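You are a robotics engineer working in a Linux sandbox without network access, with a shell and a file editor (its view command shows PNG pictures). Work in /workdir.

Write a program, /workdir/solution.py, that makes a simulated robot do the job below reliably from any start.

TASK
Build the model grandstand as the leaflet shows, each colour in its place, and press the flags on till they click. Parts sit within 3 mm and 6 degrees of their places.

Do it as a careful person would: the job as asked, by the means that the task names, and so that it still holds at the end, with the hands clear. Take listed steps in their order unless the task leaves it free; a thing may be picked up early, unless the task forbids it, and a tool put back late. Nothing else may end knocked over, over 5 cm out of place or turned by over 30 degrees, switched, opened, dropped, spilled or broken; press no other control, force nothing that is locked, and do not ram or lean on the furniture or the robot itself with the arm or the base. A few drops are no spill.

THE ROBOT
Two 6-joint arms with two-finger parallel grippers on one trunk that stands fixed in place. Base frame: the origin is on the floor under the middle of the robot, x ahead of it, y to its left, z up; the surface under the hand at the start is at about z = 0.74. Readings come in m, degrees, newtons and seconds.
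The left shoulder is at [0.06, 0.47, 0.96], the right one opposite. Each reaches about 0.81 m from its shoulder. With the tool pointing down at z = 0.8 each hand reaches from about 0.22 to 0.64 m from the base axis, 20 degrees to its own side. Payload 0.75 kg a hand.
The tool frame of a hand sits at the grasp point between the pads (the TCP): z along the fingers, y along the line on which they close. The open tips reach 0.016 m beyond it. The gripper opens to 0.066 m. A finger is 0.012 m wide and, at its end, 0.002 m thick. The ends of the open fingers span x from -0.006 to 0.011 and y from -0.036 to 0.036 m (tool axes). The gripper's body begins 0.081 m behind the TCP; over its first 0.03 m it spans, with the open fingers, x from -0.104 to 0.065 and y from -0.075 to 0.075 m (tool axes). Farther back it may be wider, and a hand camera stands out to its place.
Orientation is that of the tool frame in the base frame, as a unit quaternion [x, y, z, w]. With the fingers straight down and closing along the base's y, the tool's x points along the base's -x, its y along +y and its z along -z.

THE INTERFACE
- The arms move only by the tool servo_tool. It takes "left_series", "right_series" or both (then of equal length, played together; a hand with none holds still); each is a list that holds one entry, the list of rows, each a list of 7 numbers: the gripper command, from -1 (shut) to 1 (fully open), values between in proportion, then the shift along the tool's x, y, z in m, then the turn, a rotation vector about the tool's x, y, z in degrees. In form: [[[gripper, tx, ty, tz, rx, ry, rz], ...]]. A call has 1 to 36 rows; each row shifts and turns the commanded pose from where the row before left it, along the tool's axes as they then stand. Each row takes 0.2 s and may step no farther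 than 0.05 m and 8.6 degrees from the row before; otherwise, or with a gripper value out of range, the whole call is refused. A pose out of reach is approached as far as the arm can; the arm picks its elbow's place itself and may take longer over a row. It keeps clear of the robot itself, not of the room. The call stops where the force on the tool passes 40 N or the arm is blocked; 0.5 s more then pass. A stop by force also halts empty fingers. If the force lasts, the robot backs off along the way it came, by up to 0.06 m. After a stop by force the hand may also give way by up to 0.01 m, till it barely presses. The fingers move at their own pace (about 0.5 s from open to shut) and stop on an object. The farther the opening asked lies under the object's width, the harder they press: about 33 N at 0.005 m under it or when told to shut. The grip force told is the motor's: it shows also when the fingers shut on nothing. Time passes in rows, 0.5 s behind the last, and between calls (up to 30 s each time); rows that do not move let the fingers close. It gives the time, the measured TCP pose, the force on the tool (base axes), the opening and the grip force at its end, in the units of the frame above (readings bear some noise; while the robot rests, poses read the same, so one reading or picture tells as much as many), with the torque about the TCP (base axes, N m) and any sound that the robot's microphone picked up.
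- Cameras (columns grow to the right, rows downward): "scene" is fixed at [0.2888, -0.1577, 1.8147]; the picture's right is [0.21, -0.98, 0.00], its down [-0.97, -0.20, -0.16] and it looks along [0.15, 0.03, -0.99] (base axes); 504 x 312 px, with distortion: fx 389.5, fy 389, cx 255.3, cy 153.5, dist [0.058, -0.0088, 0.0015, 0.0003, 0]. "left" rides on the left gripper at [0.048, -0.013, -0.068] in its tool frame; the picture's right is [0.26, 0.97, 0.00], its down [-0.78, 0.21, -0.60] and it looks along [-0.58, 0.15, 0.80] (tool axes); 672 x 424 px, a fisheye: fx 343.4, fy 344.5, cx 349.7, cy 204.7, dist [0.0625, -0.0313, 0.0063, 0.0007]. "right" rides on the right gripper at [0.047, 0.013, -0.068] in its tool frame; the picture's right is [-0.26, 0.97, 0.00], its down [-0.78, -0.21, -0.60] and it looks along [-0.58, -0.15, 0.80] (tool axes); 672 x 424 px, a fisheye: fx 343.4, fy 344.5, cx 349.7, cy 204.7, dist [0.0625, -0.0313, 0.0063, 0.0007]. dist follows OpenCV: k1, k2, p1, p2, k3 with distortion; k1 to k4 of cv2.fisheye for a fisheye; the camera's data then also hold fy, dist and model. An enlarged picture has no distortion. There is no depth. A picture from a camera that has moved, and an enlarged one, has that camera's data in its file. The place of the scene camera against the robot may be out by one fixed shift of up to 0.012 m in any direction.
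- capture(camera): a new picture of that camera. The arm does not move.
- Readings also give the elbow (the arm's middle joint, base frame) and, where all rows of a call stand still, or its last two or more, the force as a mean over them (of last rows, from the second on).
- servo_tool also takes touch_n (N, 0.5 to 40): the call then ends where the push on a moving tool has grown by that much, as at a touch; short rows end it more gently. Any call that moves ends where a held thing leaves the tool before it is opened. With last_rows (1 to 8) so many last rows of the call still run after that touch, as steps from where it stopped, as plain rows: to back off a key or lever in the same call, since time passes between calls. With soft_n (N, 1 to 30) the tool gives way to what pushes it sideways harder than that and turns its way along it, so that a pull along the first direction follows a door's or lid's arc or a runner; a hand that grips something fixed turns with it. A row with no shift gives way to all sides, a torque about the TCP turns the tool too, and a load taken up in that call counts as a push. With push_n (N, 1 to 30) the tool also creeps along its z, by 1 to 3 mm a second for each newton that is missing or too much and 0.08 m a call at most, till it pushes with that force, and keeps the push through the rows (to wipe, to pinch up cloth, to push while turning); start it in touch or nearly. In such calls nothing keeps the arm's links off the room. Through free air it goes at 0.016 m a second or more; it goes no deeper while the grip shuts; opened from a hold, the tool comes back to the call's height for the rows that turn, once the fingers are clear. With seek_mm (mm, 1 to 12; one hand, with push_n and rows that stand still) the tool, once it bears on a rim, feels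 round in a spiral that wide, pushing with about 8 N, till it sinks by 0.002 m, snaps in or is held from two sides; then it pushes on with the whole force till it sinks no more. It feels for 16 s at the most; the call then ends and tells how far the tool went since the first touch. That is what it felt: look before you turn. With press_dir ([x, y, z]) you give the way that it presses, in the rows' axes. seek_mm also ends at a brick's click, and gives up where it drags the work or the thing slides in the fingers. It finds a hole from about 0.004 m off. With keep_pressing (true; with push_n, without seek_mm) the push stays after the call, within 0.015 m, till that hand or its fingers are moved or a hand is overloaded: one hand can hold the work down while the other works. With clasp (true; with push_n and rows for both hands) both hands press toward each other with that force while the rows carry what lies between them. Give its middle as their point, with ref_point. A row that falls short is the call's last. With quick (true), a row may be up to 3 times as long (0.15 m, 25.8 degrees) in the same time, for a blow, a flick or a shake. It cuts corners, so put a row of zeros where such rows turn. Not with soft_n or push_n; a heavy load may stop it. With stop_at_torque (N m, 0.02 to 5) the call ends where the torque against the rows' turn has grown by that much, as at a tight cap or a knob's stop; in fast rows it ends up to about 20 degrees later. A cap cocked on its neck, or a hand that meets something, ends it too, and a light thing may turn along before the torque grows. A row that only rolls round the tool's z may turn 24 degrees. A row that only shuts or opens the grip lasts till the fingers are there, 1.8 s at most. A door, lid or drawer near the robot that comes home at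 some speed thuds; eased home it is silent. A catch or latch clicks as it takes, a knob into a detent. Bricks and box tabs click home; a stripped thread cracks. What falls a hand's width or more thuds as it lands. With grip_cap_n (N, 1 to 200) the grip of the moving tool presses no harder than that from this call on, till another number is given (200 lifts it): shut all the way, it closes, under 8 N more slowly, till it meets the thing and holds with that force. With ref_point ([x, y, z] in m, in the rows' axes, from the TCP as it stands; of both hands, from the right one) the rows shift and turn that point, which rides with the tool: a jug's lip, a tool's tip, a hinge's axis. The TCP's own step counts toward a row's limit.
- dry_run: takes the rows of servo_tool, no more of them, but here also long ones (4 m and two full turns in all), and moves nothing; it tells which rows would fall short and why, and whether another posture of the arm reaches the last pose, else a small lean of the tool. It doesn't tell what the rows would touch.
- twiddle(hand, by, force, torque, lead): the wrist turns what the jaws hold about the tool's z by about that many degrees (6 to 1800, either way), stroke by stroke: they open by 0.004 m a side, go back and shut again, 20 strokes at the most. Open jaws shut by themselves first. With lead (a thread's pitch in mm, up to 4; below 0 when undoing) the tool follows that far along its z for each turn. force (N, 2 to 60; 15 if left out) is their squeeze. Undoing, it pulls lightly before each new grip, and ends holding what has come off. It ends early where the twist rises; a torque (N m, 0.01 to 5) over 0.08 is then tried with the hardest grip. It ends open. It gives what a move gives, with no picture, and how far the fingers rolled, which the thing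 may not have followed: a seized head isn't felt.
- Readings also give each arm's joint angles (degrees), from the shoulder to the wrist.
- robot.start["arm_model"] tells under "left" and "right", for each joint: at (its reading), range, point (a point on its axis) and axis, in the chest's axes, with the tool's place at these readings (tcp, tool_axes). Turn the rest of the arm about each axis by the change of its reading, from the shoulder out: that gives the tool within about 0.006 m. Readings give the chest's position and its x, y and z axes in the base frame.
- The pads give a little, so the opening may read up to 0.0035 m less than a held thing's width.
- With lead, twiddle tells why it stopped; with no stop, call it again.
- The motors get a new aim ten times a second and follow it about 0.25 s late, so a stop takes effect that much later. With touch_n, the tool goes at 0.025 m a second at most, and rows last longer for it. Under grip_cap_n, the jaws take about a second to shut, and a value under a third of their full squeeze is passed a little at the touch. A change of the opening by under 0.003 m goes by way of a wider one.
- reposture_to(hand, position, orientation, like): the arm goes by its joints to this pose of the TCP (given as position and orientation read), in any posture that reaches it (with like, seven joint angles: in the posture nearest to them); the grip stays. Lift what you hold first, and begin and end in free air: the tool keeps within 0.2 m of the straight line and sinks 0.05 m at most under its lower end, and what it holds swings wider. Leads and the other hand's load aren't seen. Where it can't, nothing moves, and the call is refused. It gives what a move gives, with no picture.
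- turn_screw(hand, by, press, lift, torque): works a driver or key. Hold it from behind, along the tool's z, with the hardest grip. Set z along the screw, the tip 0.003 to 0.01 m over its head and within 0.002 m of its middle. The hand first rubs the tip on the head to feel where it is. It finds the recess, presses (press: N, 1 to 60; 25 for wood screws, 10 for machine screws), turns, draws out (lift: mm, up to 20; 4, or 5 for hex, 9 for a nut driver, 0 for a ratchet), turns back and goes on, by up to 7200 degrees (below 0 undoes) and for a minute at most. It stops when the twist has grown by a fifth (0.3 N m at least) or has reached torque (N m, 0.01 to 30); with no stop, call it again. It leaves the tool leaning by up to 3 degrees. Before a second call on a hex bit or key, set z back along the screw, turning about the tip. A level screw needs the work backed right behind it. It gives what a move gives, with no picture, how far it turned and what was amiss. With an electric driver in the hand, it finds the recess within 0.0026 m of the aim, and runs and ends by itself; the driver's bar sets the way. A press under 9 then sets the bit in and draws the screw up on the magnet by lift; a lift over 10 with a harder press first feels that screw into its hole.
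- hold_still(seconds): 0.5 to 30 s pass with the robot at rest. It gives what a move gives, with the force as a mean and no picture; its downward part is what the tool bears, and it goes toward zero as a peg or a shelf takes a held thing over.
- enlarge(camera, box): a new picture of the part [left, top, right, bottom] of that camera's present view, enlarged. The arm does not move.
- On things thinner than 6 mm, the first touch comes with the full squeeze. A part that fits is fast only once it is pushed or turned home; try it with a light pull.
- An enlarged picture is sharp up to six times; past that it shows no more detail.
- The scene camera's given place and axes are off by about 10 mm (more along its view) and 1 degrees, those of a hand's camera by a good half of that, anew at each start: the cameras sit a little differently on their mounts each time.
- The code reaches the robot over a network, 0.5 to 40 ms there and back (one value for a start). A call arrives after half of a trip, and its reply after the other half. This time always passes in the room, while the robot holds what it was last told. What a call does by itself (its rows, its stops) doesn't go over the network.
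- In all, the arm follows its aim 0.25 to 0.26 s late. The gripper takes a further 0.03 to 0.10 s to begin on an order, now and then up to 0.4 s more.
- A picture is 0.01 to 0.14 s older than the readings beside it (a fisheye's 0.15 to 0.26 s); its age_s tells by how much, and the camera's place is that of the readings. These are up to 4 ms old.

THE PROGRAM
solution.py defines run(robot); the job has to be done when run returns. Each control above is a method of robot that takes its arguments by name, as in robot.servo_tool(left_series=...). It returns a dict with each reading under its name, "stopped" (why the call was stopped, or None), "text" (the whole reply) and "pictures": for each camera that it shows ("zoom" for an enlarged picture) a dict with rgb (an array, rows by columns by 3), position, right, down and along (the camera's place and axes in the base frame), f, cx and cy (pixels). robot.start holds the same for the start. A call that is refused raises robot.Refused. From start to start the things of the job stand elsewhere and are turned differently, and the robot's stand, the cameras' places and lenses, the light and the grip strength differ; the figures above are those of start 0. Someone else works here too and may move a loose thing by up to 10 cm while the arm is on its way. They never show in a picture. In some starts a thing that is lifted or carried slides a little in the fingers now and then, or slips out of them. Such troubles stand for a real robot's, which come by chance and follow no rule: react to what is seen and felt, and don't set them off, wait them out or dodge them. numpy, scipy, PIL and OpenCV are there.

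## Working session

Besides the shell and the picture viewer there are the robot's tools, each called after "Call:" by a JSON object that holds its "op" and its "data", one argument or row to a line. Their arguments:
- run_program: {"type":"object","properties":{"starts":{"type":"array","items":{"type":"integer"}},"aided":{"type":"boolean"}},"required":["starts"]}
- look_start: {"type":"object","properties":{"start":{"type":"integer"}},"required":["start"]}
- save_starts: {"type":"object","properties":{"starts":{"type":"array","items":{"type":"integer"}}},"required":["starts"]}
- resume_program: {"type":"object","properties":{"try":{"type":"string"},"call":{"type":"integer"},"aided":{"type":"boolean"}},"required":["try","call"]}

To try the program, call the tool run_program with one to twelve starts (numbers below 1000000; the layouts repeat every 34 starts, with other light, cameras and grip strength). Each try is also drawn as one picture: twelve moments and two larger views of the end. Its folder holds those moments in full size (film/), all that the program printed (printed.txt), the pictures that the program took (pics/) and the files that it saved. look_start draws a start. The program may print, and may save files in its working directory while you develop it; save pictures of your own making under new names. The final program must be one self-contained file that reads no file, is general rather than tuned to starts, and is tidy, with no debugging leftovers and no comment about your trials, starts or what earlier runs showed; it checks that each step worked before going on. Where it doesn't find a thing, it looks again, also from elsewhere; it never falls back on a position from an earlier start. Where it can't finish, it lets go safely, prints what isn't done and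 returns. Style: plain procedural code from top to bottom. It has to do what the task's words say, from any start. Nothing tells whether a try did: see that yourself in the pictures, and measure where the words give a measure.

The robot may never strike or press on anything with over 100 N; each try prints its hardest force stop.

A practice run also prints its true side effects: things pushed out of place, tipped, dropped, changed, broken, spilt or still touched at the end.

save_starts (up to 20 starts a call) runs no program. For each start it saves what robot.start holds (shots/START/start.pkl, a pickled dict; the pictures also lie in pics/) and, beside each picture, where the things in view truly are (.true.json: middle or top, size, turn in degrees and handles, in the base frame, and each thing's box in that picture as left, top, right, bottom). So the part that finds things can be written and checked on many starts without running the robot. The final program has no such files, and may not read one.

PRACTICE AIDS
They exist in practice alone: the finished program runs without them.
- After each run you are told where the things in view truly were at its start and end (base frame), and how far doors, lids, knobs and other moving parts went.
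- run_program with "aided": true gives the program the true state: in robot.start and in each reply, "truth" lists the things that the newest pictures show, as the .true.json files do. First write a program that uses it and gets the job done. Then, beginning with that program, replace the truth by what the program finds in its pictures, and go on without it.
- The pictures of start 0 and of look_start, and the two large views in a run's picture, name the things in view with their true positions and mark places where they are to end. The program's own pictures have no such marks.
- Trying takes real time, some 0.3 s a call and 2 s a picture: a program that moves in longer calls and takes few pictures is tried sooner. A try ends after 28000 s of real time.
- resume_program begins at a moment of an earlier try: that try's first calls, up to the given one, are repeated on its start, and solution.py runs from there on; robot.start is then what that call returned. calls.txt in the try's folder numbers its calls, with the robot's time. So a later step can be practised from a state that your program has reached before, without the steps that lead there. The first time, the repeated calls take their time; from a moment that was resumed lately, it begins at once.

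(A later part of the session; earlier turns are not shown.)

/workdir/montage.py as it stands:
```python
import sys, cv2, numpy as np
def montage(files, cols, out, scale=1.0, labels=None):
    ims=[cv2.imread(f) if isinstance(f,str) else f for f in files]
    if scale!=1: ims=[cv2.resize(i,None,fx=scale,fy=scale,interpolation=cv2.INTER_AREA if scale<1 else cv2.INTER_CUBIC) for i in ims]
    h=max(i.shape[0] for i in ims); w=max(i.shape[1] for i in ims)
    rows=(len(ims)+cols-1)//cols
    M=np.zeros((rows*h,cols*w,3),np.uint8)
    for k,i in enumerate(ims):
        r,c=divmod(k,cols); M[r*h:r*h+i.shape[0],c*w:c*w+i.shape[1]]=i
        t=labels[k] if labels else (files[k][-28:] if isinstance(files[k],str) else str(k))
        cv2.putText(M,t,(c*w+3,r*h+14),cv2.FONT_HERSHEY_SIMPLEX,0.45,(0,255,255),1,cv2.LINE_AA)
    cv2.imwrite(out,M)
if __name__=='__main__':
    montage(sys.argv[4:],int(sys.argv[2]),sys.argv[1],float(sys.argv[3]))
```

View /tmp/m.png

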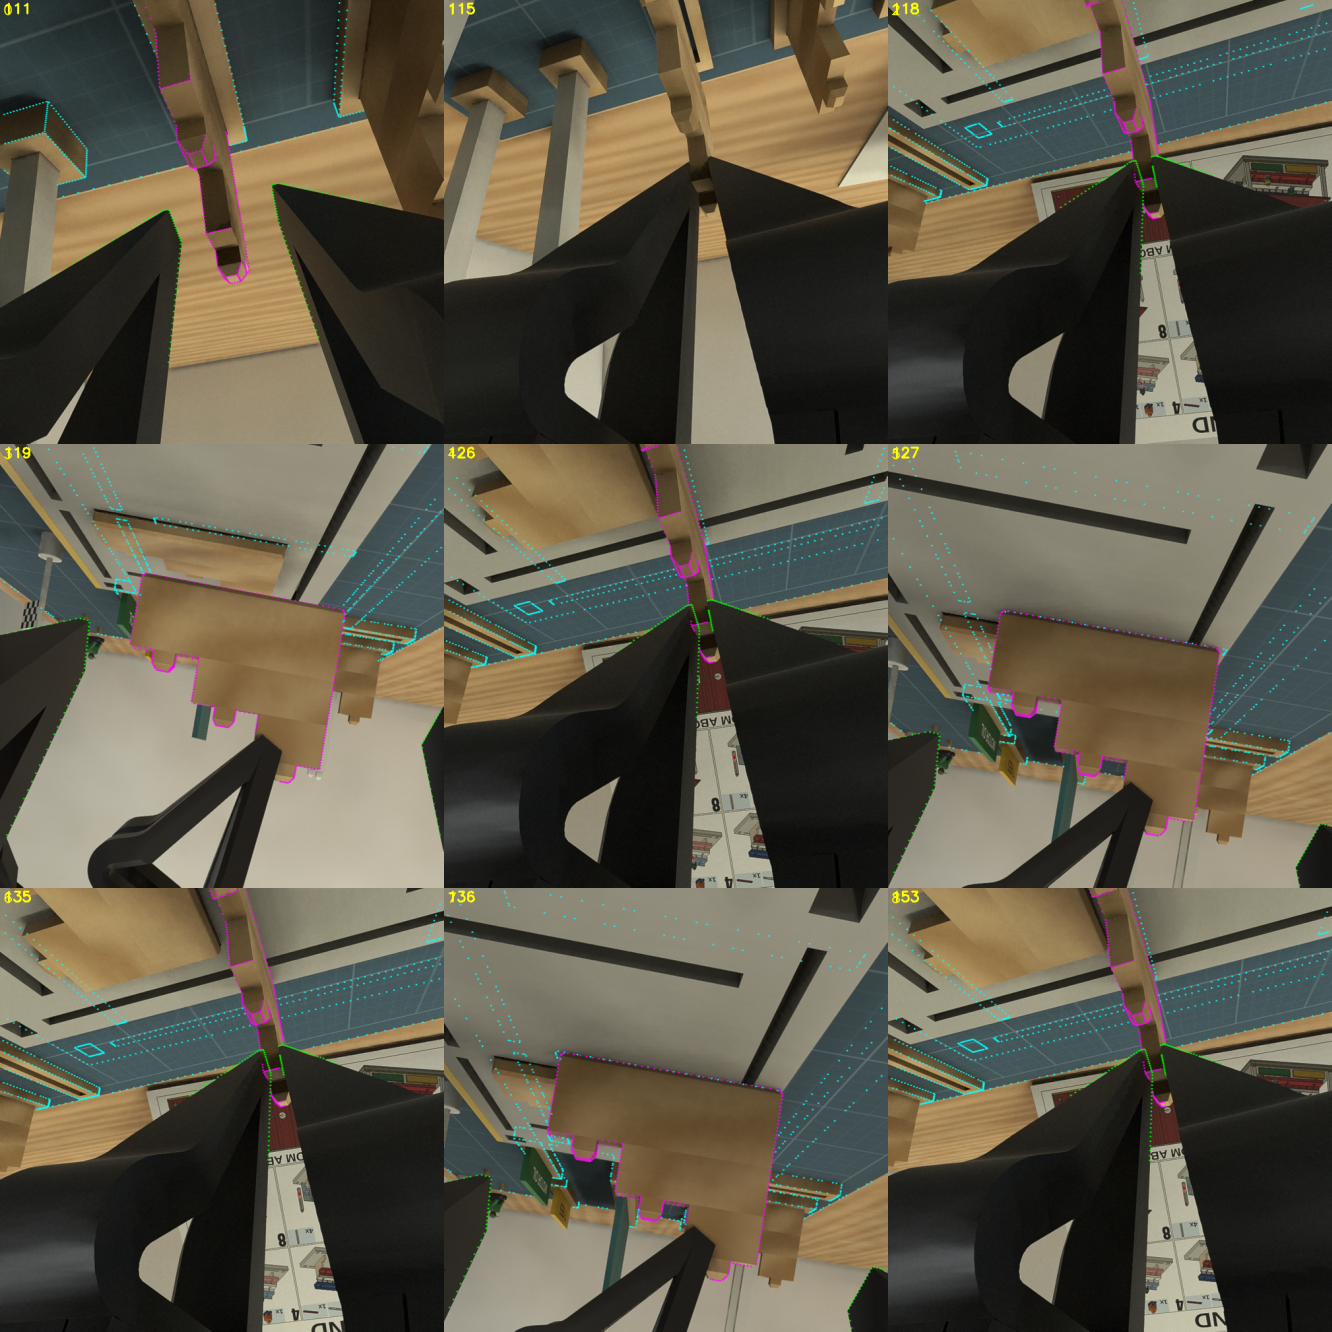

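```bash
cd /workdir && cat src/h_find.py src/b_fit.py
```

```text
# ---------------------------------------------------------------- finding things by their paint

PAINTS = dict(  # log(red / green) and log(blue / green) against the base plate, and the range of brightness
    mat=(-0.23, 0.17, 0.25, 0.85), wood=(0.19, -0.27, 0.35, 2), white=(0, 0.01, 0.55, 2), navy=(-0.09, 0.19, 0.05, 0.38),
    red=(0.68, -0.02, 0.3, 2), blue=(-0.32, 0.46, 0.4, 2), teal=(-0.39, 0.01, 0.2, 0.8), green=(-0.5, -0.37, 0.2, 1),
    yellow=(0.18, -0.82, 0.25, 2), orange=(0.52, -0.53, 0.3, 2))


def tints(rgb):
    """For each pixel log(red / green), log(blue / green) and the log of its brightness."""
    logs = np.log(rgb + 6)
    return np.stack([logs[..., 0] - logs[..., 1], logs[..., 2] - logs[..., 1], logs.max(-1)], -1)


def from_above(view, T, half, step):
    """The picture laid onto the plane z = 0 of the pose T, out to `half` along x and y, and where it shows."""
    pic, camera, blockers = view
    xs, ys = (np.arange(-round(h / step), round(h / step) + 1) * step for h in half)
    points = moved(T, np.stack(np.meshgrid(xs, ys, [0.0], indexing="ij"), -1)[:, :, 0])
    uv = to_pixels(pic, moved(inv(camera), points))
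    shows = in_picture(pic, uv, 2)
    shows[shows] = ~shaded(blockers, camera[:3, 3], points[shows] + 2 * MM * UP, 1.5 * MM)
    return tints(sample(smooth(pic), uv)), shows, points


def find_kit(world, arm):
    """Looks for the light base plate on the blue mat. Gives whether it was found."""
    kit, step = world["kit"], 4 * MM
    pic = take_picture(world, arm)
    if not observe_fingers(world, arm, pic):
        return False
    level = pose((0.47, 0, TABLE_TOP - TABLE * MM))
    tint, shows, points = from_above(view_of(world, pic, kit), level, (0.4, 0.5), step)
    mat = np.clip((tint[..., 1] - tint[..., 0] - 0.1) * 6, 0, 1)
    plate = np.clip((0.33 - np.abs(tint[..., 1] - tint[..., 0] + 0.1)) * 8, 0, 1) * np.clip((tint[..., 2] - 4.4) * 4, 0, 1)
    maps = (np.dstack([plate, mat]) * shows[..., None]).astype(np.float32)
    grid, found = np.stack(np.mgrid[-48:49, -48:49], -1) * step, []
    for yaw in range(-45, 46, 5):
        beyond = (np.abs(grid @ about(2, yaw)[:2, :2]) - (0.066, 0.126)).max(-1)
        masks = np.dstack([beyond < 0, (beyond > 0) & (beyond < 0.04)])
        scores = cv2.filter2D(maps[..., 0], -1, masks[..., 0] / masks[..., 0].sum())
        scores *= cv2.filter2D(maps[..., 1], -1, masks[..., 1] / masks[..., 1].sum())
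        found.append((scores.max(), yaw, points.reshape(-1, 3)[scores.argmax()]))
    _, yaw, middle = max(found, key=lambda f: f[0])
    assume(world, kit, None, pose(middle, (0, 0, yaw)), spread((100, 100, 2), (0.05, 0.05, 10)))
    result = match(world, kit, pic, spread((8, 8, 15), (2.5, 2.5, 3)))
    kit["known"] = result["score"] > 0.55 and result["count"] > 150
    if kit["known"]:
        learn(world, kit, arm["camera"], result)
    return kit["known"]


def look(world, arm):
    """A whole picture, in which the kit shows the camera where it is, and what the plate's white is like."""
    pic = take_picture(world, arm)
    observe_kit(world, pic)
    tint, shows, _ = from_above(view_of(world, pic, None), place(world["kit"]), (0.045, 0.12), 5 * MM)
    if shows.sum() > 150:
        arm["camera"]["white"] = np.median(tint[shows], 0)
    return pic


def find_leaflet(world, arm):
    """Measures where the leaflet stands behind the mat, so that the arms keep off it."""
    leaflet, pic = world["leaflet"], look(world, arm)
    view, usual = view_of(world, pic, leaflet), leaflet["local"]
    doubt = spread_about(poses(usual[:3, :3].T, 0), (12, 12, 1), (0.1, 0.7, 4))
    best = max((fit(view, leaflet["shape"], place(world["kit"]) @ pose((0, y, 0)) @ usual, doubt)
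                for y in np.arange(-0.1, 0.11, 0.02)), key=lambda result: result["score"])
    if best["score"] > 0.5:
        leaflet["local"] = inv(place(world["kit"])) @ best["pose"]


def get_bearings(world):
    """Finds the kit, and shows it to each camera in several postures, which tells the errors of the arms."""
    for arm in world["arms"]:
        travel(world, arm, home(arm))
    for arm, y in itertools.product(world["arms"][::-1], (0.1, 0.2, 0.0)):
        if not world["kit"]["known"]:
            travel(world, arm, aimed((0.40, -y * arm["side"], 1.04), 0, -10))
            find_kit(world, arm)
    need(world["kit"]["known"], "the base plate is not to be seen")
    for arm in world["arms"][::-1]:
        side, fingers_seen = arm["side"], False
        for x, y, z, yaw, tilt in ((-0.05, 0.08, 0.24, 0, 0), (-0.03, 0.07, 0.17, 35, 15), (0, 0.08, 0.16, 90, 20),
                                   (-0.06, 0.1, 0.16, -30, 5), (-0.1, 0.05, 0.14, 20, 40)):
            T = aimed(moved(place(world["kit"]), (x, -y * side, z)), yaw * side, tilt)
            for _ in range(30):
                if joints_for(arm, T)[1] < 8:
                    T = pose(0.01 * unit(arm["shoulder"] - T[:3, 3]) * (1, 1, 0)) @ T
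            travel(world, arm, T)
            fingers_seen = fingers_seen or observe_fingers(world, arm, take_picture(world, arm))
            look(world, arm)
        need(fingers_seen, f"the {arm['name']} camera doesn't show its fingers")
        if arm["name"] == "right":
            find_leaflet(world, arm)
        travel(world, arm, home(arm))


def go_and_see(world, arm, points, distance, slopes, solids=(), across=()):
    """Takes the arm to where its camera sees the points well. Gives whether it could."""
    views, _ = viewpoints(world, arm, points, distance, slopes, surroundings(world, arm) + list(solids), across)
    for T in views[:40:8]:
        way = route(world, arm, T)
        if way is not None:
            drive(world, arm, way)
            set_fingers(world, arm, OPEN)
            return True
    return False


def on_table(world, pic, part, T, half, step):
    """The same, leaving out what is known to be something else and what lies beyond the table."""
    view = view_of(world, pic, part)
    tint, shows, points = from_above(view, T, half, step)
    eye, at = moved(inv(place(world["kit"])), view[1][:3, 3]), moved(inv(place(world["kit"])), points)
    at = eye + (at - eye) * (TABLE * MM - eye[2]) / (at[..., 2:] - eye[2])
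    return tint, shows & (at[..., 0] > -0.222) & (np.abs(at[..., 1]) < 0.595), points


def paint_maps(tint, camera, paints):
    """How much each pixel looks like each of the paints rather than like any other, from -1 to 1."""
    tint, off = tint - camera["white"].astype(np.float32), {}
    for paint, (red, blue, darkest, lightest) in PAINTS.items():
        colour = np.hypot(tint[..., 0] - red, tint[..., 1] - blue) / (0.12 + 0.22 * norm((red, blue)))
        shade = np.maximum(np.log(darkest) - tint[..., 2], tint[..., 2] - np.log(lightest)).clip(0) / 0.25
        off[paint] = np.hypot(colour, shade)
    return np.dstack([np.clip(np.min([off[k] for k in off if k not in (paint, "teal")], 0).clip(0, 3) - off[paint], -1, 1)
                      for paint in paints]).astype(np.float32)


def paints_of(part):
    """A part's own paint and its other one."""
    return [part["paint"], next((paint for paint in part["shape"]["paints"] if paint != "own"), part["paint"])]


def ground(world, point):
    """The height, in the kit's frame, of the plate, the mat or the table under a point of that frame."""
    plate, mat = world["kit"]["shape"]["solids"][:2]
    return next((s["corners"][:, 2].max() for s in (plate, mat) if depth_in(s, np.r_[point[:2], s["middle"][2]]) > 0), TABLE * MM)


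def silhouette(shape, T, eye, step, size):
    """How a part at the pose T shows on the plane z = 0: masks of its own paint, its other paint and its rim."""
    label = np.zeros((2 * size + 1, 2 * size + 1), np.uint8)
    for s, paint in sorted(zip(shape["bulk"], shape["paints"]), key=lambda item: -norm(moved(T, item[0]["middle"]) - eye)):
        rays = moved(T, s["corners"]) - eye
        flat = (eye - rays * eye[2] / rays[:, 2:])[:, 1::-1] / step + size
        cv2.fillConvexPoly(label, cv2.convexHull(np.round(flat * 8).astype(np.int32)), 1 + (paint != "own"), shift=3)
    around = (cv2.dilate(label, np.ones((9, 9), np.uint8)) > 0) & (cv2.dilate(label, np.ones((3, 3), np.uint8)) == 0)
    return np.dstack([label == 1, label == 2, -2.5 * around]).astype(np.float32)


def guess_poses(world, pic, part, spot, reach):
    """The poses of a part, lying within reach of a spot in the kit's frame, that best explain the paints in
    the picture: a list of (share of the part's paint seen, pose), and a function that rates any pose so."""
    shape = part["shape"]
    floor = place(world["kit"]) @ pose(np.r_[spot[:2], ground(world, spot)])
    eye, step = moved(inv(floor), place(pic["camera"])[:3, 3]), np.clip(shape["radius"] / 22, 0.8 * MM, 3 * MM)
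    size = int(shape["radius"] * (1 + 1.5 * norm(eye[:2]) / eye[2] * (shape["radius"] < 0.07)) / step) + 6
    tint, shows, _ = on_table(world, pic, part, floor, [size * step + reach] * 2, step)
    maps = paint_maps(tint, pic["camera"], paints_of(part)) * shows[..., None]
    maps = np.dstack([maps * np.float32([1, 0.6]), maps[..., 0].clip(0)])
    found, padded, shifts = [], [fft.next_fast_len(len(maps), True)] * 2, len(maps) - 2 * size
    spectrum = fft.rfft2(np.moveaxis(maps, -1, 0), padded)
    for rest, yaw in itertools.product(shape["rests"], np.arange(0, 360, 15 if shape["radius"] < 0.04 else 6)):
        T = poses(about(2, yaw), 0) @ rest
        masks = silhouette(shape, T, eye, step, size)
        scores = fft.irfft2((spectrum * fft.rfft2(np.moveaxis(masks, -1, 0), padded).conj()).sum(0), padded)[:shifts, :shifts]
        shift = (np.array(np.unravel_index(scores.argmax(), scores.shape)) - len(scores) // 2) * step
        found.append((scores.max() * (1 + 0.15 * (T[2, 2] > 0.9)), masks[..., :2].sum(), floor @ poses(np.eye(3), np.r_[shift, 0]) @ T))
    area, best = np.mean([f[1] for f in found]), []
    for score, _, T in sorted(found, key=lambda f: -f[0])[:40]:
        if len(best) < 6 and all(norm(turn_of(inv(T) @ other @ pose(turn=(0, 0, turn)))) > 40 for _, other in best for turn in shape["turns"]):
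            best.append((score / area, T))
    return best, lambda T: (maps * silhouette(shape, inv(floor) @ T, eye, step, len(maps) // 2)).sum() / area


def pin_down(world, pic, part, spot, reach):
    """Finds the pose of a part near a spot by its paints and its edges. Gives whether it is there."""
    shape, view, kit = part["shape"], view_of(world, pic, part), place(world["kit"])
    guesses, rate = guess_poses(world, pic, part, spot, reach)
    fits, long = [], shape["radius"] > 0.04
    for share, T in guesses:
        if share > max(0.05, guesses[0][0] - 0.3):
            level = poses((inv(T) @ kit)[:3, :3], shape["middle"])
            doubt = spread_about(level, (3, 3, 2), 7) if not long else spread_about(pose(shape["middle"]), 3, np.where(
                np.ptp(shape["corners"], axis=0) > 1.9 * shape["radius"], 10, 2.5))
            result = fit(view, shape, T, doubt)
            fits.append(dict(result, doubt=doubt, painted=rate(result["pose"])))
    most = max([result["explains"] for result in fits] + [50])
    best = max(fits, default=None, key=lambda r: r["explains"] / most + 0.5 * r["painted"] - 0.005 * r["strain"] + 0.1 * r["pose"][2, 2])
    if not best or best["score"] < max(0.42, 0.56 - 0.5 * best["painted"]) or best["count"] < 60 or best["painted"] < (0.42 if long else 0.08):
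        return False
    assume(world, part, world["kit"], inv(kit) @ best["pose"], best["doubt"])
    part["known"] = True
    learn(world, part, pic["camera"], match(world, part, pic, spread(0.1, 0.1)))
    return True


def spot_parts(world, arm, parts):
    """Looks for the parts, the large ones first, in what the arm's camera shows from where it is."""
    pic, kit, step = look(world, arm), place(world["kit"]), 2 * MM
    for part in sorted(parts, key=lambda part: -part["shape"]["radius"]):
        radius = part["shape"]["radius"]
        tint, shows, points = on_table(world, pic, part, kit @ pose((0.02, 0, (MAT + 8) * MM)), (0.25, 0.59), step)
        paint = paint_maps(tint, arm["camera"], [part["paint"]])[..., 0].clip(0) * shows
        peaks = cv2.GaussianBlur(paint, (0, 0), 0.2 * radius / step) - cv2.GaussianBlur(paint, (0, 0), 0.6 * radius / step)
        for _ in range(3):
            spot = points.reshape(-1, 3)[peaks.argmax()]
            if peaks.max() < 0.08 or part["known"]:
                break
            peaks[np.linalg.norm(points - spot, axis=-1) < radius] = 0
            share, T = guess_poses(world, pic, part, moved(inv(kit), spot), 0.7 * radius)[0][0]
            if share > (0.45 if radius > 0.04 else 0.05):
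                middle = moved(T, part["shape"]["middle"])
                close = take_picture(world, arm, middle, 1.1 * radius + 15 * MM)
                if not pin_down(world, close, part, moved(inv(kit), middle), 12 * MM):
                    part["hints"].append(moved(inv(kit), middle))
            elif share > 0.25:
                part["hints"].append(moved(inv(kit), spot))


def survey(world, wanted):
    """Looks over the table, from ever new sides, till the wanted parts and all other loose ones are found."""
    patches = (("right", (-210, -70), (-230, 60)), ("left", (-210, 130), (140, 420)), ("right", (-210, -30), (-540, -200)),
               ("right", (0, 190), (-520, -160)), ("left", (-210, 130), (-120, 140)))
    sights = [[] for _ in patches]
    for distance in (0.36, 0.3, 0.25):
        for (name, xs, ys), before in zip(patches, sights):
            missing = [part for part in world["parts"] if not part["known"]]
            if not any(part is each for part in missing for each in wanted):
                return
            arm = world["arms"][name == "right"]
            points = moved(place(world["kit"]), np.array(list(itertools.product(np.linspace(*xs, 5), np.linspace(*ys, 7), [MAT + 15]))) * MM)
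            if go_and_see(world, arm, points, distance, (75, 88, 60, 48), [], before):
                before.append(unit(points.mean(0) - place(arm["camera"])[:3, 3]))
                spot_parts(world, arm, missing)


# ---------------------------------------------------------------- fitting models to pictures

WAYS = 12


def smooth(pic):
    if "smooth" not in pic:
        pic["smooth"] = cv2.GaussianBlur(pic["rgb"].astype(np.float32), (0, 0), 0.8)
    return pic["smooth"]


def edge_maps(pic, level):
    """How much each pixel, or its neighbourhood of 2 ** level pixels, looks like an edge of each direction."""
    maps = pic.setdefault("edge maps", {})
    if not maps:
        image = cv2.GaussianBlur(smooth(pic), (0, 0), 0.7)
        gx, gy = cv2.Sobel(image, -1, 1, 0, scale=0.125), cv2.Sobel(image, -1, 0, 1, scale=0.125)
        ones = np.ones((1, 3), np.float32)
        xx, yy, xy = cv2.transform(gx * gx, ones), cv2.transform(gy * gy, ones), cv2.transform(gx * gy, ones)
        size, angle = cv2.cartToPolar(xx - yy, 2 * xy)
        size = size / (size + np.float32(30))
        cos, sin = size * np.cos(angle), size * np.sin(angle)
        full = []
        for k in range(WAYS):
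            c, s = np.float32(np.cos(2 * np.pi * k / WAYS)), np.float32(np.sin(2 * np.pi * k / WAYS))
            full.append(np.clip((cos * c + sin * s - 0.6 * size) * 640, 0, 255).astype(np.uint8))
        maps[0] = np.array(full)
    if level not in maps:
        finer = edge_maps(pic, level - 1)
        wide = [cv2.addWeighted(cv2.dilate(m, np.ones((3, 3), np.uint8)), 0.6, m, 0.4, 0) for m in finer]
        maps[level] = np.array([cv2.pyrDown(m) for m in wide])
    return maps[level]


def darkness(pic, level=0):
    maps = pic.setdefault("dark maps", {})
    if level not in maps:
        maps[level] = cv2.pyrDown(darkness(pic, level - 1)) if level else np.clip(np.log(110 / (smooth(pic).max(-1) + 5)), 0, 1)
    return maps[level]


def thinned(ids, most):
    return ids[np.linspace(0, len(ids) - 1, min(len(ids), most)).astype(int)], max(1, len(ids) / most)


def visible_edges(view, model, T, most):
    """The edge points that show in the view (picture, camera pose, solids in the way) if the model has the pose T,
    which of them lie on its contour, and the length of edge that each stands for."""
    pic, camera, blockers = view
    eye = moved(inv(T), camera[:3, 3])
    to_eye = unit(eye - model["at"])
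    f1, f2 = np.sum(to_eye * model["n1"], 1), np.sum(to_eye * model["n2"], 1)
    contour = (f1 > 0) != (f2 > 0)
    P = moved(inv(camera) @ T, model["at"])
    shows = contour | (model["crease"] & (np.minimum(f1, f2) > 0.12))
    shows &= (P[:, 2] > 0.01) & in_picture(pic, to_pixels(pic, P), 3) & (np.abs(np.sum(to_eye * model["way"], 1)) < 0.97)
    ids, thinning = thinned(np.flatnonzero(shows), 3 * most)
    ids = ids[~shaded(model["solids"], eye, model["at"][ids], -0.1 * MM)]
    ids = ids[~shaded(blockers, camera[:3, 3], moved(T, model["at"][ids] + 1.5 * MM * to_eye[ids]))]
    ids, further = thinned(ids, most)
    return ids, contour[ids], model["length"][ids] * thinning * further


def outline(view, model, T, ids, contour):
    """The pixels of edge points, their outward normals, and how they move with a twist of the model."""
    pic, M = view[0], inv(view[1]) @ T
    at = model["at"][ids]
    P = moved(M, at)
    uv = to_pixels(pic, P)
    D = np.stack([(to_pixels(pic, P + 1e-5 * axis) - uv) / 1e-5 for axis in M[:3, :3].T], -1)
    along = np.einsum("nij,nj->ni", D, model["way"][ids])
    normal = unit(along)[:, ::-1] * (1, -1)
    inward = np.where(contour[:, None], -unit(model["n1"][ids] + model["n2"][ids]), model["dark"][ids])
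    normal *= np.where(np.einsum("ni,nij,nj->n", normal, D, inward) > 0, -1, 1)[:, None]
    return dict(uv=uv, normal=normal, J=np.concatenate([D, np.cross(at[:, None], D)], -1), scale=np.linalg.norm(along, axis=1),
                signed=model["dark"][ids].any(1), noise=np.hypot(0.45, 0.1 * MM * pic["f"] / np.linalg.norm(P, axis=1)))


def edge_offsets(pic, seen, reach, black):
    """For each outline point, how far off along its normal the likeliest edge lies, and how clear it is."""
    steps = np.arange(-reach - 1, reach + 1.01, 0.5)
    line = seen["uv"][:, None] + steps[:, None] * seen["normal"][:, None]
    side = (seen["normal"][:, ::-1] * (1, -1))[:, None]
    profile = sum(sample(smooth(pic), line + k * side) for k in (-1.2, 0, 1.2)) / 3
    change = profile[:, 2:] - profile[:, :-2]
    size = np.where(seen["signed"][:, None] & (change.sum(-1) < 0), 0, np.linalg.norm(change, axis=-1))
    if black:
        dark = sample(darkness(pic), line)
        size *= np.clip(0.5 + 10 * (dark[:, :-2] - dark[:, 2:]), 0.1, 1)
    before, middle, after = size[:, :-2], size[:, 1:-1], size[:, 2:]
    clear = middle ** 2 / (middle ** 2 + 40) * (middle >= before) * (middle > after)
    merit = clear * np.sqrt(middle / (size.max(1, keepdims=True) + 1e-6)) * np.exp(-(steps[2:-2] / reach) ** 2)
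    best = merit.argmax(1)
    pick = np.arange(len(best)), best
    shift = 0.25 * (before[pick] - after[pick]) / np.minimum(before[pick] - 2 * middle[pick] + after[pick], -1e-6)
    return steps[2:-2][best] + np.clip(shift, -0.25, 0.25), clear[pick]


def refine(view, model, T, cov, now, reaches, most):
    """Draws the model from the pose `now` onto the nearest edges; T and cov are what was believed before."""
    ids, contour, length = visible_edges(view, model, now, most)
    if len(ids) < 12:
        return dict(pose=T, cov=cov, score=0.0, count=len(ids), strain=0.0, explains=0.0)
    prior = np.linalg.inv(cov)
    for reach in reaches:
        seen = outline(view, model, now, ids, contour)
        reach = round(reach * max(1, np.median(seen["noise"]) / 0.7))
        offset, clear = edge_offsets(view[0], seen, reach, "black" in model)
        J = np.einsum("ni,nij->nj", seen["normal"], seen["J"])
        gap, x = twist_of(inv(now) @ T), np.zeros(6)
        share = min(0.5, 40 / len(ids)) / seen["noise"] ** 2
        for width in reach * np.array([1, 0.7, 0.5, 0.35, 0.35]):
            w = clear * share / (1 + ((offset - J @ x) / width) ** 2) ** 2
            info = J.T @ (J * w[:, None]) + prior
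            x = np.linalg.solve(info, J.T @ (w * offset) + prior @ gap)
        now = now @ from_twist(x)
    match = clear * np.exp(-((offset - J @ x) / (2.2 * seen["noise"])) ** 2)
    gap = twist_of(inv(now) @ T)
    return dict(pose=now, cov=np.linalg.inv(info), score=match.mean(), count=len(ids), strain=gap @ prior @ gap,
                explains=(match - 0.4) @ (length * seen["scale"]))


def search(view, model, T, cov, tries=1500, keep=3):
    """The poses within the prior that best cover edges of the picture, by annealed sampling."""
    ids, contour, _ = visible_edges(view, model, T, 160)
    if len(ids) < 12:
        return []
    pic, seen, root = view[0], outline(view, model, T, ids, contour), np.linalg.cholesky(cov)
    G = (seen["J"] @ root).reshape(-1, 6)
    gains, axes = np.linalg.eigh(G.T @ G / len(ids))
    gains = np.sqrt(np.maximum(gains, 1e-9))
    if gains.max() < 0.7:
        return []
    root, G = root @ axes, (G @ axes).astype(np.float32)
    way = np.round(np.arctan2(seen["normal"][:, 1], seen["normal"][:, 0]) / np.pi * WAYS).astype(int) % WAYS
    Z = RANDOM.normal(size=(2 * tries, 6))
    for stage, level in enumerate(np.repeat(np.arange(int(np.clip(np.log2(gains.max() / 2), 0, 3)), -1, -1), 2)):
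        if stage:
            Z = Z[RANDOM.choice(len(Z), tries, p=chance)]
            Z = Z + RANDOM.normal(size=Z.shape) * np.minimum(2.0 ** level / gains, 0.5) * RANDOM.uniform(0.1, 1, (tries, 1))
        maps = edge_maps(pic, level)
        uv = ((Z.astype(np.float32) @ G.T).reshape(len(Z), -1, 2) + seen["uv"].astype(np.float32)) / 2 ** level
        u, v = np.moveaxis(np.clip((uv + 0.5).astype(int), 0, np.array(maps.shape[:0:-1]) - 1), -1, 0)
        merit = maps[way, v, u].mean(1) / 255 - 0.004 * np.sum(Z * Z, 1)
        if "black" in model:
            dark, out = darkness(pic, level), 1.5 * seen["normal"]
            merit += 2 * (sample(dark, uv - out) - sample(dark, uv + out)).mean(1)
        chance = 1 / (np.argsort(np.argsort(-merit)) + 0.02 * tries) ** 2
        chance /= chance.sum()
    found = []
    for z in Z[np.argsort(-merit)[:tries // 2]]:
        if len(found) < keep and all(norm((z - other) * gains) > 3 for other in found):
            found.append(z)
    return [T @ from_twist(root @ z) for z in found]


def fit(view, model, T, cov, around=None):
    """The pose of the model, known roughly as T with the covariance cov, that best matches the view."""
    around = cov if around is None else around
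    rough = [refine(view, model, T, around, start, (4, 2), 200) for start in [T] + search(view, model, T, around)]
    best = max(rough, key=lambda r: r["score"] - 0.003 * r["strain"])
    return refine(view, model, T, cov, best["pose"], (3, 2, 2), 500)
```

```bash
cd /workdir && cat src/h_hunt.py; grep -n '"kit"' src/f_room.py src/a_geom.py
```

```text
# ---------------------------------------------------------------- finding a part that has fallen

def evidence(view, solids, part):
    """What a picture has to say about a missing part, at a quarter of its size: the distance to the known solids,
    and how much each pixel looks like the part's own and other paint where these wouldn't show anyway."""
    pic, camera, _ = view
    rgb = cv2.resize(smooth(pic), None, fx=0.25, fy=0.25, interpolation=cv2.INTER_AREA)
    uv = np.moveaxis(np.indices(rgb.shape[:2])[::-1], 0, -1) * 4 + 1.5
    far, which = first_hits(solids, camera[:3, 3], to_rays(pic, uv).reshape(-1, 3) @ camera[:3, :3].T, 1 * MM)
    expected = np.array([str(s["paint"]) for s in solids] + ["any"])[which].reshape(rgb.shape[:2])
    maps = paint_maps(tints(rgb), pic["camera"], paints_of(part))
    for k, paint in enumerate(paints_of(part)):
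        maps[..., k] = np.where(np.isin(expected, (paint, "any", "None")), maps[..., k].clip(None, 0), maps[..., k])
    return dict(view=view, far=far.reshape(rgb.shape[:2]), maps=maps)


def rating(part, evidences, Ts, blur, edges, worst=-1.0):
    """How well each of many poses of the part explains the paints in the pictures and, with some weight, their edges.
    A wrong paint counts no less than `worst`."""
    shape, total = part["shape"], np.zeros(len(Ts))
    points, normals, owners = shape["scatter"]
    other = np.array([paint != "own" for paint in shape["paints"]], int)[owners]
    ids = thinned(np.arange(len(shape["at"])), 200)[0]
    for each in evidences:
        pic, camera, _ = each["view"]
        M, scale = (inv(camera) @ Ts).astype(np.float32), pic["f"] / norm(moved(inv(camera), Ts[0, :3, 3]))
        eyes = -np.einsum("nji,nj->ni", M[:, :3, :3], M[:, :3, 3])

        def projected(at):
            P = swept(M, at.astype(np.float32))
            uv = to_pixels(pic, P)
            u, v = np.moveaxis(np.clip(uv / 4, 0, np.array(each["far"].shape[::-1]) - 1).astype(int), -1, 0)
            return uv, u, v, in_picture(pic, uv, 2) & (np.sqrt(np.einsum("nij,nij->ni", P, P)) < each["far"][v, u] + 5 * MM)

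        def facing(at, normal):
            return (eyes @ normal.T - np.sum(at * normal, 1)) / np.linalg.norm(eyes, axis=1, keepdims=True)

        _, u, v, shows = projected(points)
        maps = cv2.GaussianBlur(each["maps"].clip(worst), (0, 0), blur * scale / 4)
        total += 4 * np.mean(maps[v, u, other] * shows * facing(points, normals).clip(0), 1)
        if edges:
            at, level = shape["at"][ids], int(np.clip(np.log2(blur * scale / 1.5), 0, 3))
            uv, _, _, shows = projected(at)
            f1, f2 = facing(at, shape["n1"][ids]), facing(at, shape["n2"][ids])
            shows &= ((f1 > 0) != (f2 > 0)) | (shape["crease"][ids] & (np.minimum(f1, f2) > 0.12))
            along = to_pixels(pic, swept(M, (at + 2 * MM * shape["way"][ids]).astype(np.float32))) - uv
            way = np.round(np.arctan2(along[..., 0], -along[..., 1]) / np.pi * WAYS).astype(int) % WAYS
            maps = edge_maps(pic, level)
            u, v = np.moveaxis(np.clip(uv / 2 ** level + 0.5, 0, np.array(maps.shape[:0:-1]) - 1).astype(int), -1, 0)
            total += edges * 2 * ((maps[way, v, u] / 255 - 0.3) * shows) @ shape["length"][ids] / shape["length"][ids].sum()
    return total / len(evidences)


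def tumbled(part, solids, centre, reach, count):
    """Random poses in which the part may have come to lie on the solids, with its middle within reach of a centre."""
    shape, step = part["shape"], 3 * MM
    size = int((reach + shape["radius"]) / step) + 2
    eye = centre + 100 * UP
    grid = centre + np.dstack([np.moveaxis(np.indices((2 * size + 1,) * 2) - size, 0, -1) * step, np.zeros((2 * size + 1,) * 2)])
    heights = eye[2] - first_hits(solids, eye, unit(grid.reshape(-1, 3) - eye), -1.5 * MM)[0].reshape(grid.shape[:2]) + 1.5 * MM
    rests = np.array([rest[:3, :3] for rest in shape["rests"]] + [np.eye(3)])
    lean = RANDOM.normal(size=(count, 3)) * RANDOM.choice([0.02, 0.2, 0.6], (count, 1))
    R = Rotation.from_rotvec(lean).as_matrix() @ about(2, RANDOM.uniform(0, 360, count)) @ rests[RANDOM.integers(len(rests), size=count)]
    Ts = poses(R, np.c_[RANDOM.uniform(-reach, reach, (count, 2)), np.zeros(count)]) @ pose(-shape["middle"])
    skin = swept(Ts.astype(np.float32), shape["skin"][thinned(np.arange(len(shape["skin"])), 80)[0]].astype(np.float32))
    i, j = np.moveaxis(np.round(skin[..., :2] / step).astype(int) + size, -1, 0)
    Ts[:, :3, 3] += np.c_[np.tile(centre[:2], (count, 1)), (heights[i, j].clip(TABLE_TOP) - skin[..., 2]).max(1)]
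    return Ts


def likeliest(part, evidences, solids, centre, reach):
    """Distinct poses near a centre that explain the pictures well, best first: the best of many random ones,
    each improved by random steps."""
    shape = part["shape"]
    middle, coarse = pose(shape["middle"]), 1.5 * MM + shape["radius"] / 25
    for span in (reach, 0.25 * shape["radius"] + 3 * MM):
        Ts = tumbled(part, solids, centre, span, 12000)
        merit = np.concatenate([rating(part, evidences, some_Ts, coarse + span / 60, 0, -0.03) for some_Ts in np.split(Ts, 6)])
        Ts, kept = Ts[np.argsort(-merit)[:1500]], []
        while len(Ts) and len(kept) < 16:
            kept.append(Ts[0])
            Ts = Ts[np.linalg.norm(swept(Ts, shape["corners"]) - moved(Ts[0], shape["corners"]), axis=2).max(1) > 0.6 * shape["radius"]]
        Ts = np.array(kept)
        for size in np.geomspace(2 * coarse, 0.6 * MM, 12):
            steps = RANDOM.normal(size=(len(Ts) * 70, 6)) * size * RANDOM.uniform(0.1, 1.2, (len(Ts) * 70, 1))
            steps[::70] = 0
            steps = poses(Rotation.from_rotvec(steps[:, 3:] / shape["levers"]).as_matrix(), steps[:, :3])
            Ts = (Ts @ middle)[:, None] @ steps.reshape(-1, 70, 4, 4) @ inv(middle)
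            merit = rating(part, evidences, Ts.reshape(-1, 4, 4), 0.7 * size, 1, -0.25).reshape(-1, 70)
            Ts, merit = Ts[np.arange(len(Ts)), merit.argmax(1)], merit.max(1)
        Ts = Ts[np.argsort(-merit)]
        centre = moved(Ts[0], shape["middle"])
    return Ts


def fit_in_all(part, views, T):
    """Fits the part to several views in turn."""
    cov, results = spread_about(pose(part["shape"]["middle"]), 2, np.degrees(2.5 * MM / part["shape"]["levers"])), []
    for view in views * 2:
        results.append(fit(view, part["shape"], T, cov + spread(0.4, 0.2), spread(1e-3, 1e-3) if len(results) >= len(views) else None))
        T, cov = results[-1]["pose"], results[-1]["cov"]
    shown = [result for result in results[len(views):] if result["count"] >= 40]
    return dict(pose=T, explains=sum(result["explains"] for result in shown),
                score=np.median([result["score"] for result in shown]) if len(shown) > 1 else 0.0)


def best_fit(part, evidences, solids, centre, reach):
    """The pose of the part near a centre that explains the pictures best, with how well its edges and paints fit."""
    fits = [fit_in_all(part, [each["view"] for each in evidences], T) for T in likeliest(part, evidences, solids, centre, reach)[:6]]
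    painted = rating(part, evidences, np.array([result["pose"] for result in fits]), 1 * MM, 0)
    most = max([result["explains"] for result in fits] + [50])
    best = np.argmax([result["explains"] / most for result in fits] + painted)
    return dict(fits[best], painted=painted[best])


def hunt(world, part, centre):
    """Looks from several sides for a part that lies, in any way, not far from a point. Gives whether it was found."""
    kit, radius, seen, sights = world["kit"], part["shape"]["radius"], [], []
    centre, reach = np.r_[centre[:2], place(kit)[2, 3]], 0.11
    for slopes in ((70, 85, 55), (50, 65, 38), (60, 45, 80), (45, 60, 35)):
        arms = sorted(world["arms"], key=lambda arm: norm(arm["shoulder"] - centre))
        points = centre + np.array(list(itertools.product((-1, 0, 1), (-1, 0, 1), (0.1,)))) * (0.5 * reach + 0.4 * radius)
        arm = next((arm for arm in arms if go_and_see(world, arm, points, 0.13 + 1.1 * reach + 0.6 * radius, slopes, [], sights)), None)
        if arm is None:
            continue
        look(world, arm)
        pic = take_picture(world, arm, centre, reach + radius)
        observe_kit(world, pic)
        view, solids = view_of(world, pic, part), obstacles(world, part)
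        sights.append(unit(centre - view[1][:3, 3]))
        hands = [s for each in world["arms"] for s in gripper_solids(place(each["hand"]), each["width"])[:8 if each is arm else None]]
        seen.append((evidence(view, solids + hands, part), inv(place(kit)) @ view[1]))
        evidences = [dict(each, view=(each["view"][0], place(kit) @ camera, each["view"][2])) for each, camera in seen]
        if len(seen) < 2:
            continue
        best = best_fit(part, evidences, solids, centre, reach)
        if best["score"] > 0.78 - 0.065 * len(seen) and best["painted"] > -0.25:
            assume(world, part, kit, inv(place(kit)) @ best["pose"], spread_about(pose(part["shape"]["middle"]), 1, 1.5))
            part["known"] = True
            return True
    return False


def lose(world, part):
    """Notes that a part is no longer where it was believed to be."""
    attach(world, part, world["kit"])
    part.update(known=False, built=False, hints=[moved(part["local"], part["shape"]["middle"])])


def print_is_up(world, part):
    """Whether a board's print, which stands in its upper half, shows where its believed pose puts that half."""
    shape, T = part["shape"], place(part)
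    arm = next((arm for arm in world["arms"] if go_and_see(world, arm, moved(T, shape["corners"]), 0.17, (50, 75, 25), [], T[:3, 1:3].T)), None)
    need(arm is not None, f"the print of the {part['name']} is not to be seen")
    pic = take_picture(world, arm, moved(T, shape["middle"]), 0.07)
    observe(world, part, [pic])
    face = shape["middle"] + np.sign(moved(inv(place(part)), place(arm["camera"])[:3, 3])) * (2 * MM, 0, 0)
    tint, shows, _ = from_above(view_of(world, pic, part), place(part) @ pose(face, (0, -90, 0)), (0.011, 0.03), 0.5 * MM)
    ink = (np.abs(tint - np.median(tint, (0, 1))).sum(-1) * shows).mean(1)
    return ink @ np.linspace(-1, 1, len(ink)) > 0


def turn_right_way(world, part, before):
    """A panel's outline is the same in four poses: takes the one that fits its print and is turned least from before."""
    middle = pose(part["shape"]["middle"])
    Ts = [middle @ pose(turn=turn) @ inv(middle) for turn in ((0, 0, 0), (0, 0, 180), (180, 0, 0), (0, 180, 0))]
    if "board" in part["name"]:
        Ts = Ts[:2] if print_is_up(world, part) else Ts[2:]
    T = min(part["local"] @ Ts, key=lambda T: norm(turn_of(inv(before) @ T)))
    assume(world, part, world["kit"], T, spread_about(middle, 1, 1.5))


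def find_again(world, part):
    """Hunts for a part wherever there is a hint of it, and looks over the whole table for it."""
    before = part["local"]
    for arm in world["arms"]:
        go_home(world, arm)
    for last in (False, True):
        for _ in range(3):
            if part["hints"] and not part["known"]:
                hint = part["hints"][0]
                part["hints"] = [other for other in part["hints"] if norm(other - hint) > 0.06]
                hunt(world, part, moved(place(world["kit"]), hint))
        if not part["known"] and not last:
            survey(world, [part])
    part["steps"] += 0 if part["known"] else 3
    need(part["known"], f"the {part['name']} is not to be seen")
    if len(part["shape"]["solids"]) == 1:
        turn_right_way(world, part, before)
```

```bash
cd /workdir && cat dev/tools.py | cut -c1-220; cat dev/sub.py; grep -n 'world\["kit"\]' src/*.py | grep -v -E "^src/(e_world|h_|j_job|i_plan)"; sed -n 1,131p src/f_room.py | grep -n "def "
```

```text
sys.path.insert(0,'/workdir')
from montage import montage
def loadpic(run,idx,start=None):
    d=glob.glob('/workdir/runs/%03d_start%s'%(run,'*' if start is None else start))[0]
    f=glob.glob(d+'/pics/%03d_*.json'%idx)[0]
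    c=json.load(open(f)); c={k:(np.array(v) if isinstance(v,list) else v) for k,v in c.items()}
    c['rgb']=cv2.imread(f[:-4]+'png')[:,:,::-1].copy(); return c
def save(img,out='/tmp/m.png'): cv2.imwrite(out,np.ascontiguousarray(img[:,:,::-1]))
def tile(ims,cols,out='/tmp/m.png',scale=1.0,labels=None): montage([np.ascontiguousarray(i[:,:,::-1]) for i in ims],cols,out,scale,labels)
def draw(img,view,model,T,col=(255,0,255),sc=1,most=1500):
    ids,c,_=visible_edges(view,model,T,most)
    if len(ids):
        for u,v in outline(view,model,T,ids,c)['uv']: cv2.circle(img,(int(((u+.5)*sc-.5)*16),int(((v+.5)*sc-.5)*16)),10,col,-1,cv2.LINE_AA,4)
    return img
def big(pic,sc=1,gam=1):
    im=cv2.resize(pic['rgb'],None,fx=sc,fy=sc,interpolation=cv2.INTER_CUBIC)
    return im if gam==1 else (255*(im/255.)**gam).astype(np.uint8)
def rundata(run,start='*'): return pickle.load(open(glob.glob('/workdir/runs/%03d_start%s'%(run,start))[0]+'/data.pkl','rb'))
def tw(T): return twist_of(T)*np.r_[[1000]*3,[57.3]*3]
def truth(s):
    out={}
    for f in glob.glob('/workdir/shots/%d/pics/*.true.json'%s):
        for t in json.load(open(f))['things']: out[(t['name'],tuple(t['centre']))]=t
    return list(out.values())
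def true_kit(s):
    fr=max([t['centre'] for t in truth(s) if 'frame' in t['name']],key=lambda c:c[1]); return pose([fr[0]-0.075,fr[1]+0.18,0.7637])
def fake_world(s):
    return make_world(types.SimpleNamespace(start=pickle.load(open('/workdir/shots/%d/start.pkl'%s,'rb'))))
def _restore(world, st):
    for t, s in zip(world['things'], st[0]):
        t.update(s)
        for k in ('parent', 'held'):
            if k in s: t[k] = None if s[k] is None else world['things'][s[k]]
    if st[1] is not None: world['cov'] = block_diag(st[1].astype(float),np.zeros((len(world['cov'])-len(st[1]),)*2))
class Run:
    def __init__(s,run,start):
        s.run,s.start=run,start; s.obs,s.moves,s.final,st=rundata(run,start)
        s.w=make_world(types.SimpleNamespace(start=st)); s.taken={o['index']:o for o in s.obs if o.get('thing') is None and 'pin' not in o}
        _restore(s.w,s.final)
        files=sorted(int(os.path.basename(f).split('_')[0]) for f in glob.glob('/workdir/runs/%03d_start%s/pics/*.png'%(run,start)))
        files=[f for f in files if f>0]; s.file=dict(zip(sorted(s.taken)[::-1],files[::-1]))
    def part(s,name): return next(t for t in s.w['things'] if t.get('name')==name)
    def pic(s,i,restore=True):
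        o=s.taken[i]
        if restore: _restore(s.w,o['state'])
        return dict(loadpic(s.run,s.file[i],s.start),camera=s.w['arms'][o['arm']]['camera'],index=i)
    def at(s,o): _restore(s.w,o['state'])
def truth_world(s):
    w=fake_world(s); K=true_kit(s); w['kit'].update(local=K,known=True); P=w['parts']
    for a in w['arms']: a['joints']=joints_for(a,home(a))[0]; locate(a)
    T=truth(s); 
    def setp(p,t):
        z=t['centre'][2]-K[2,3]; R=pose(turn=(0,0,t['yaw']+90))
        if t.get('tilt',0)>60: R=R@pose(turn=(0,90,0))
        p.update(known=True,local=pose(np.array(t['centre'])-K[:3,3])@R@pose(-p['shape']['middle']))
        low=moved(p['local'],p['shape']['corners'])[:,2].min(); p['local'][2,3]+=ground(w,p['local'][:3,3])-low
    tr=[]
    for f in glob.glob('/workdir/shots/%d/pics/*.true.json'%s):
        l=json.load(open(f))['things']
        if len([t for t in l if 'row' in t['name']])>len([t for t in tr if 'row' in t['name']]) : tr=l
    for p,t in zip(P[3:6],[t for t in tr if 'row' in t['name']]): setp(p,t)
    for p,t in zip(P[6:9],[t for t in T if 'figure' in t['name']]): setp(p,t)
    r=[t for t in T if 'grandstand roof' in t['name']]
    if r: setp(P[16],r[0])
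    else: P[16].update(known=True,local=pose((0.058,0.28,MAT*MM)))
    if glob.glob('/workdir/runs/015_start%d'%s):
        R=Run(15,s)
        for k in (17,18):
            if R.w['parts'][k]['known']: P[k].update(known=True,local=R.w['parts'][k]['local'])
    w['leaflet']['local']=pose((0,{15:-0.05,16:0.06,1:-0.08}.get(s,0),0))@w['leaflet']['local']
    return w
def gdesc(T):
    z=T[:3,2]; return 'tilt %d az %d'%(np.degrees(np.arccos(-z[2])),np.degrees(np.arctan2(z[1],z[0])))
def pdesc(w,p,pl):
    g=pl['grasp']; s='%s %.1f pad %s %s'%(pl['arm']['name'][0].upper(),pl['cost'],np.round(moved(g['G'],PAD)*1000).astype(int).tolist(),gdesc(place(p)@g['G']))
    if pl['kind']=='build': return s+' > '+gdesc(pl['spot']@g['G'])
    return s+' '+pl['kind']+' '+pl['taker']['name'][0]+' '+str(np.round(tw(pl['spot'])).astype(int).tolist())
def at_step(run,start,index,name=None):
    R=Run(run,start); o=[o for o in R.obs if o.get('step') and o['index']==index][0]; R.at(o)
    for a,g in zip(R.w['arms'],o['grasps']): a['grasp']=g
    return R,R.w,R.part(o['step'])
def sub(f,a,b,n=1):
    f='/workdir/'+f; s=open(f).read(); assert a in s,(f,a); open(f,'w').write(s.replace(a,b,n))
def between(f,a,b,new):
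    """replaces from a up to (not including) b"""
    f='/workdir/'+f; s=open(f).read(); i=s.index(a); j=s.index(b,i+1) if b else len(s); open(f,'w').write(s[:i]+new+s[j:])
9:def hand_clouds(Ts, width):
15:def arm_clouds(arm, Ts, width, load=None):
22:def clearance(clouds, solids):
34:def surroundings(world, arm, *without):
40:def aimed(position, yaw=0.0, tilt=0.0):
45:def home(arm):
49:def way_through(arm, stops):
60:def quickest(arm, ways, solids):
79:def route(world, arm, goal, detours=0):
83:    def lifted(T, height, inward):
86:    def within_reach(options):
89:    def detour():
104:def viewpoints(world, arm, points, distance, slopes, solids, across=()):
```

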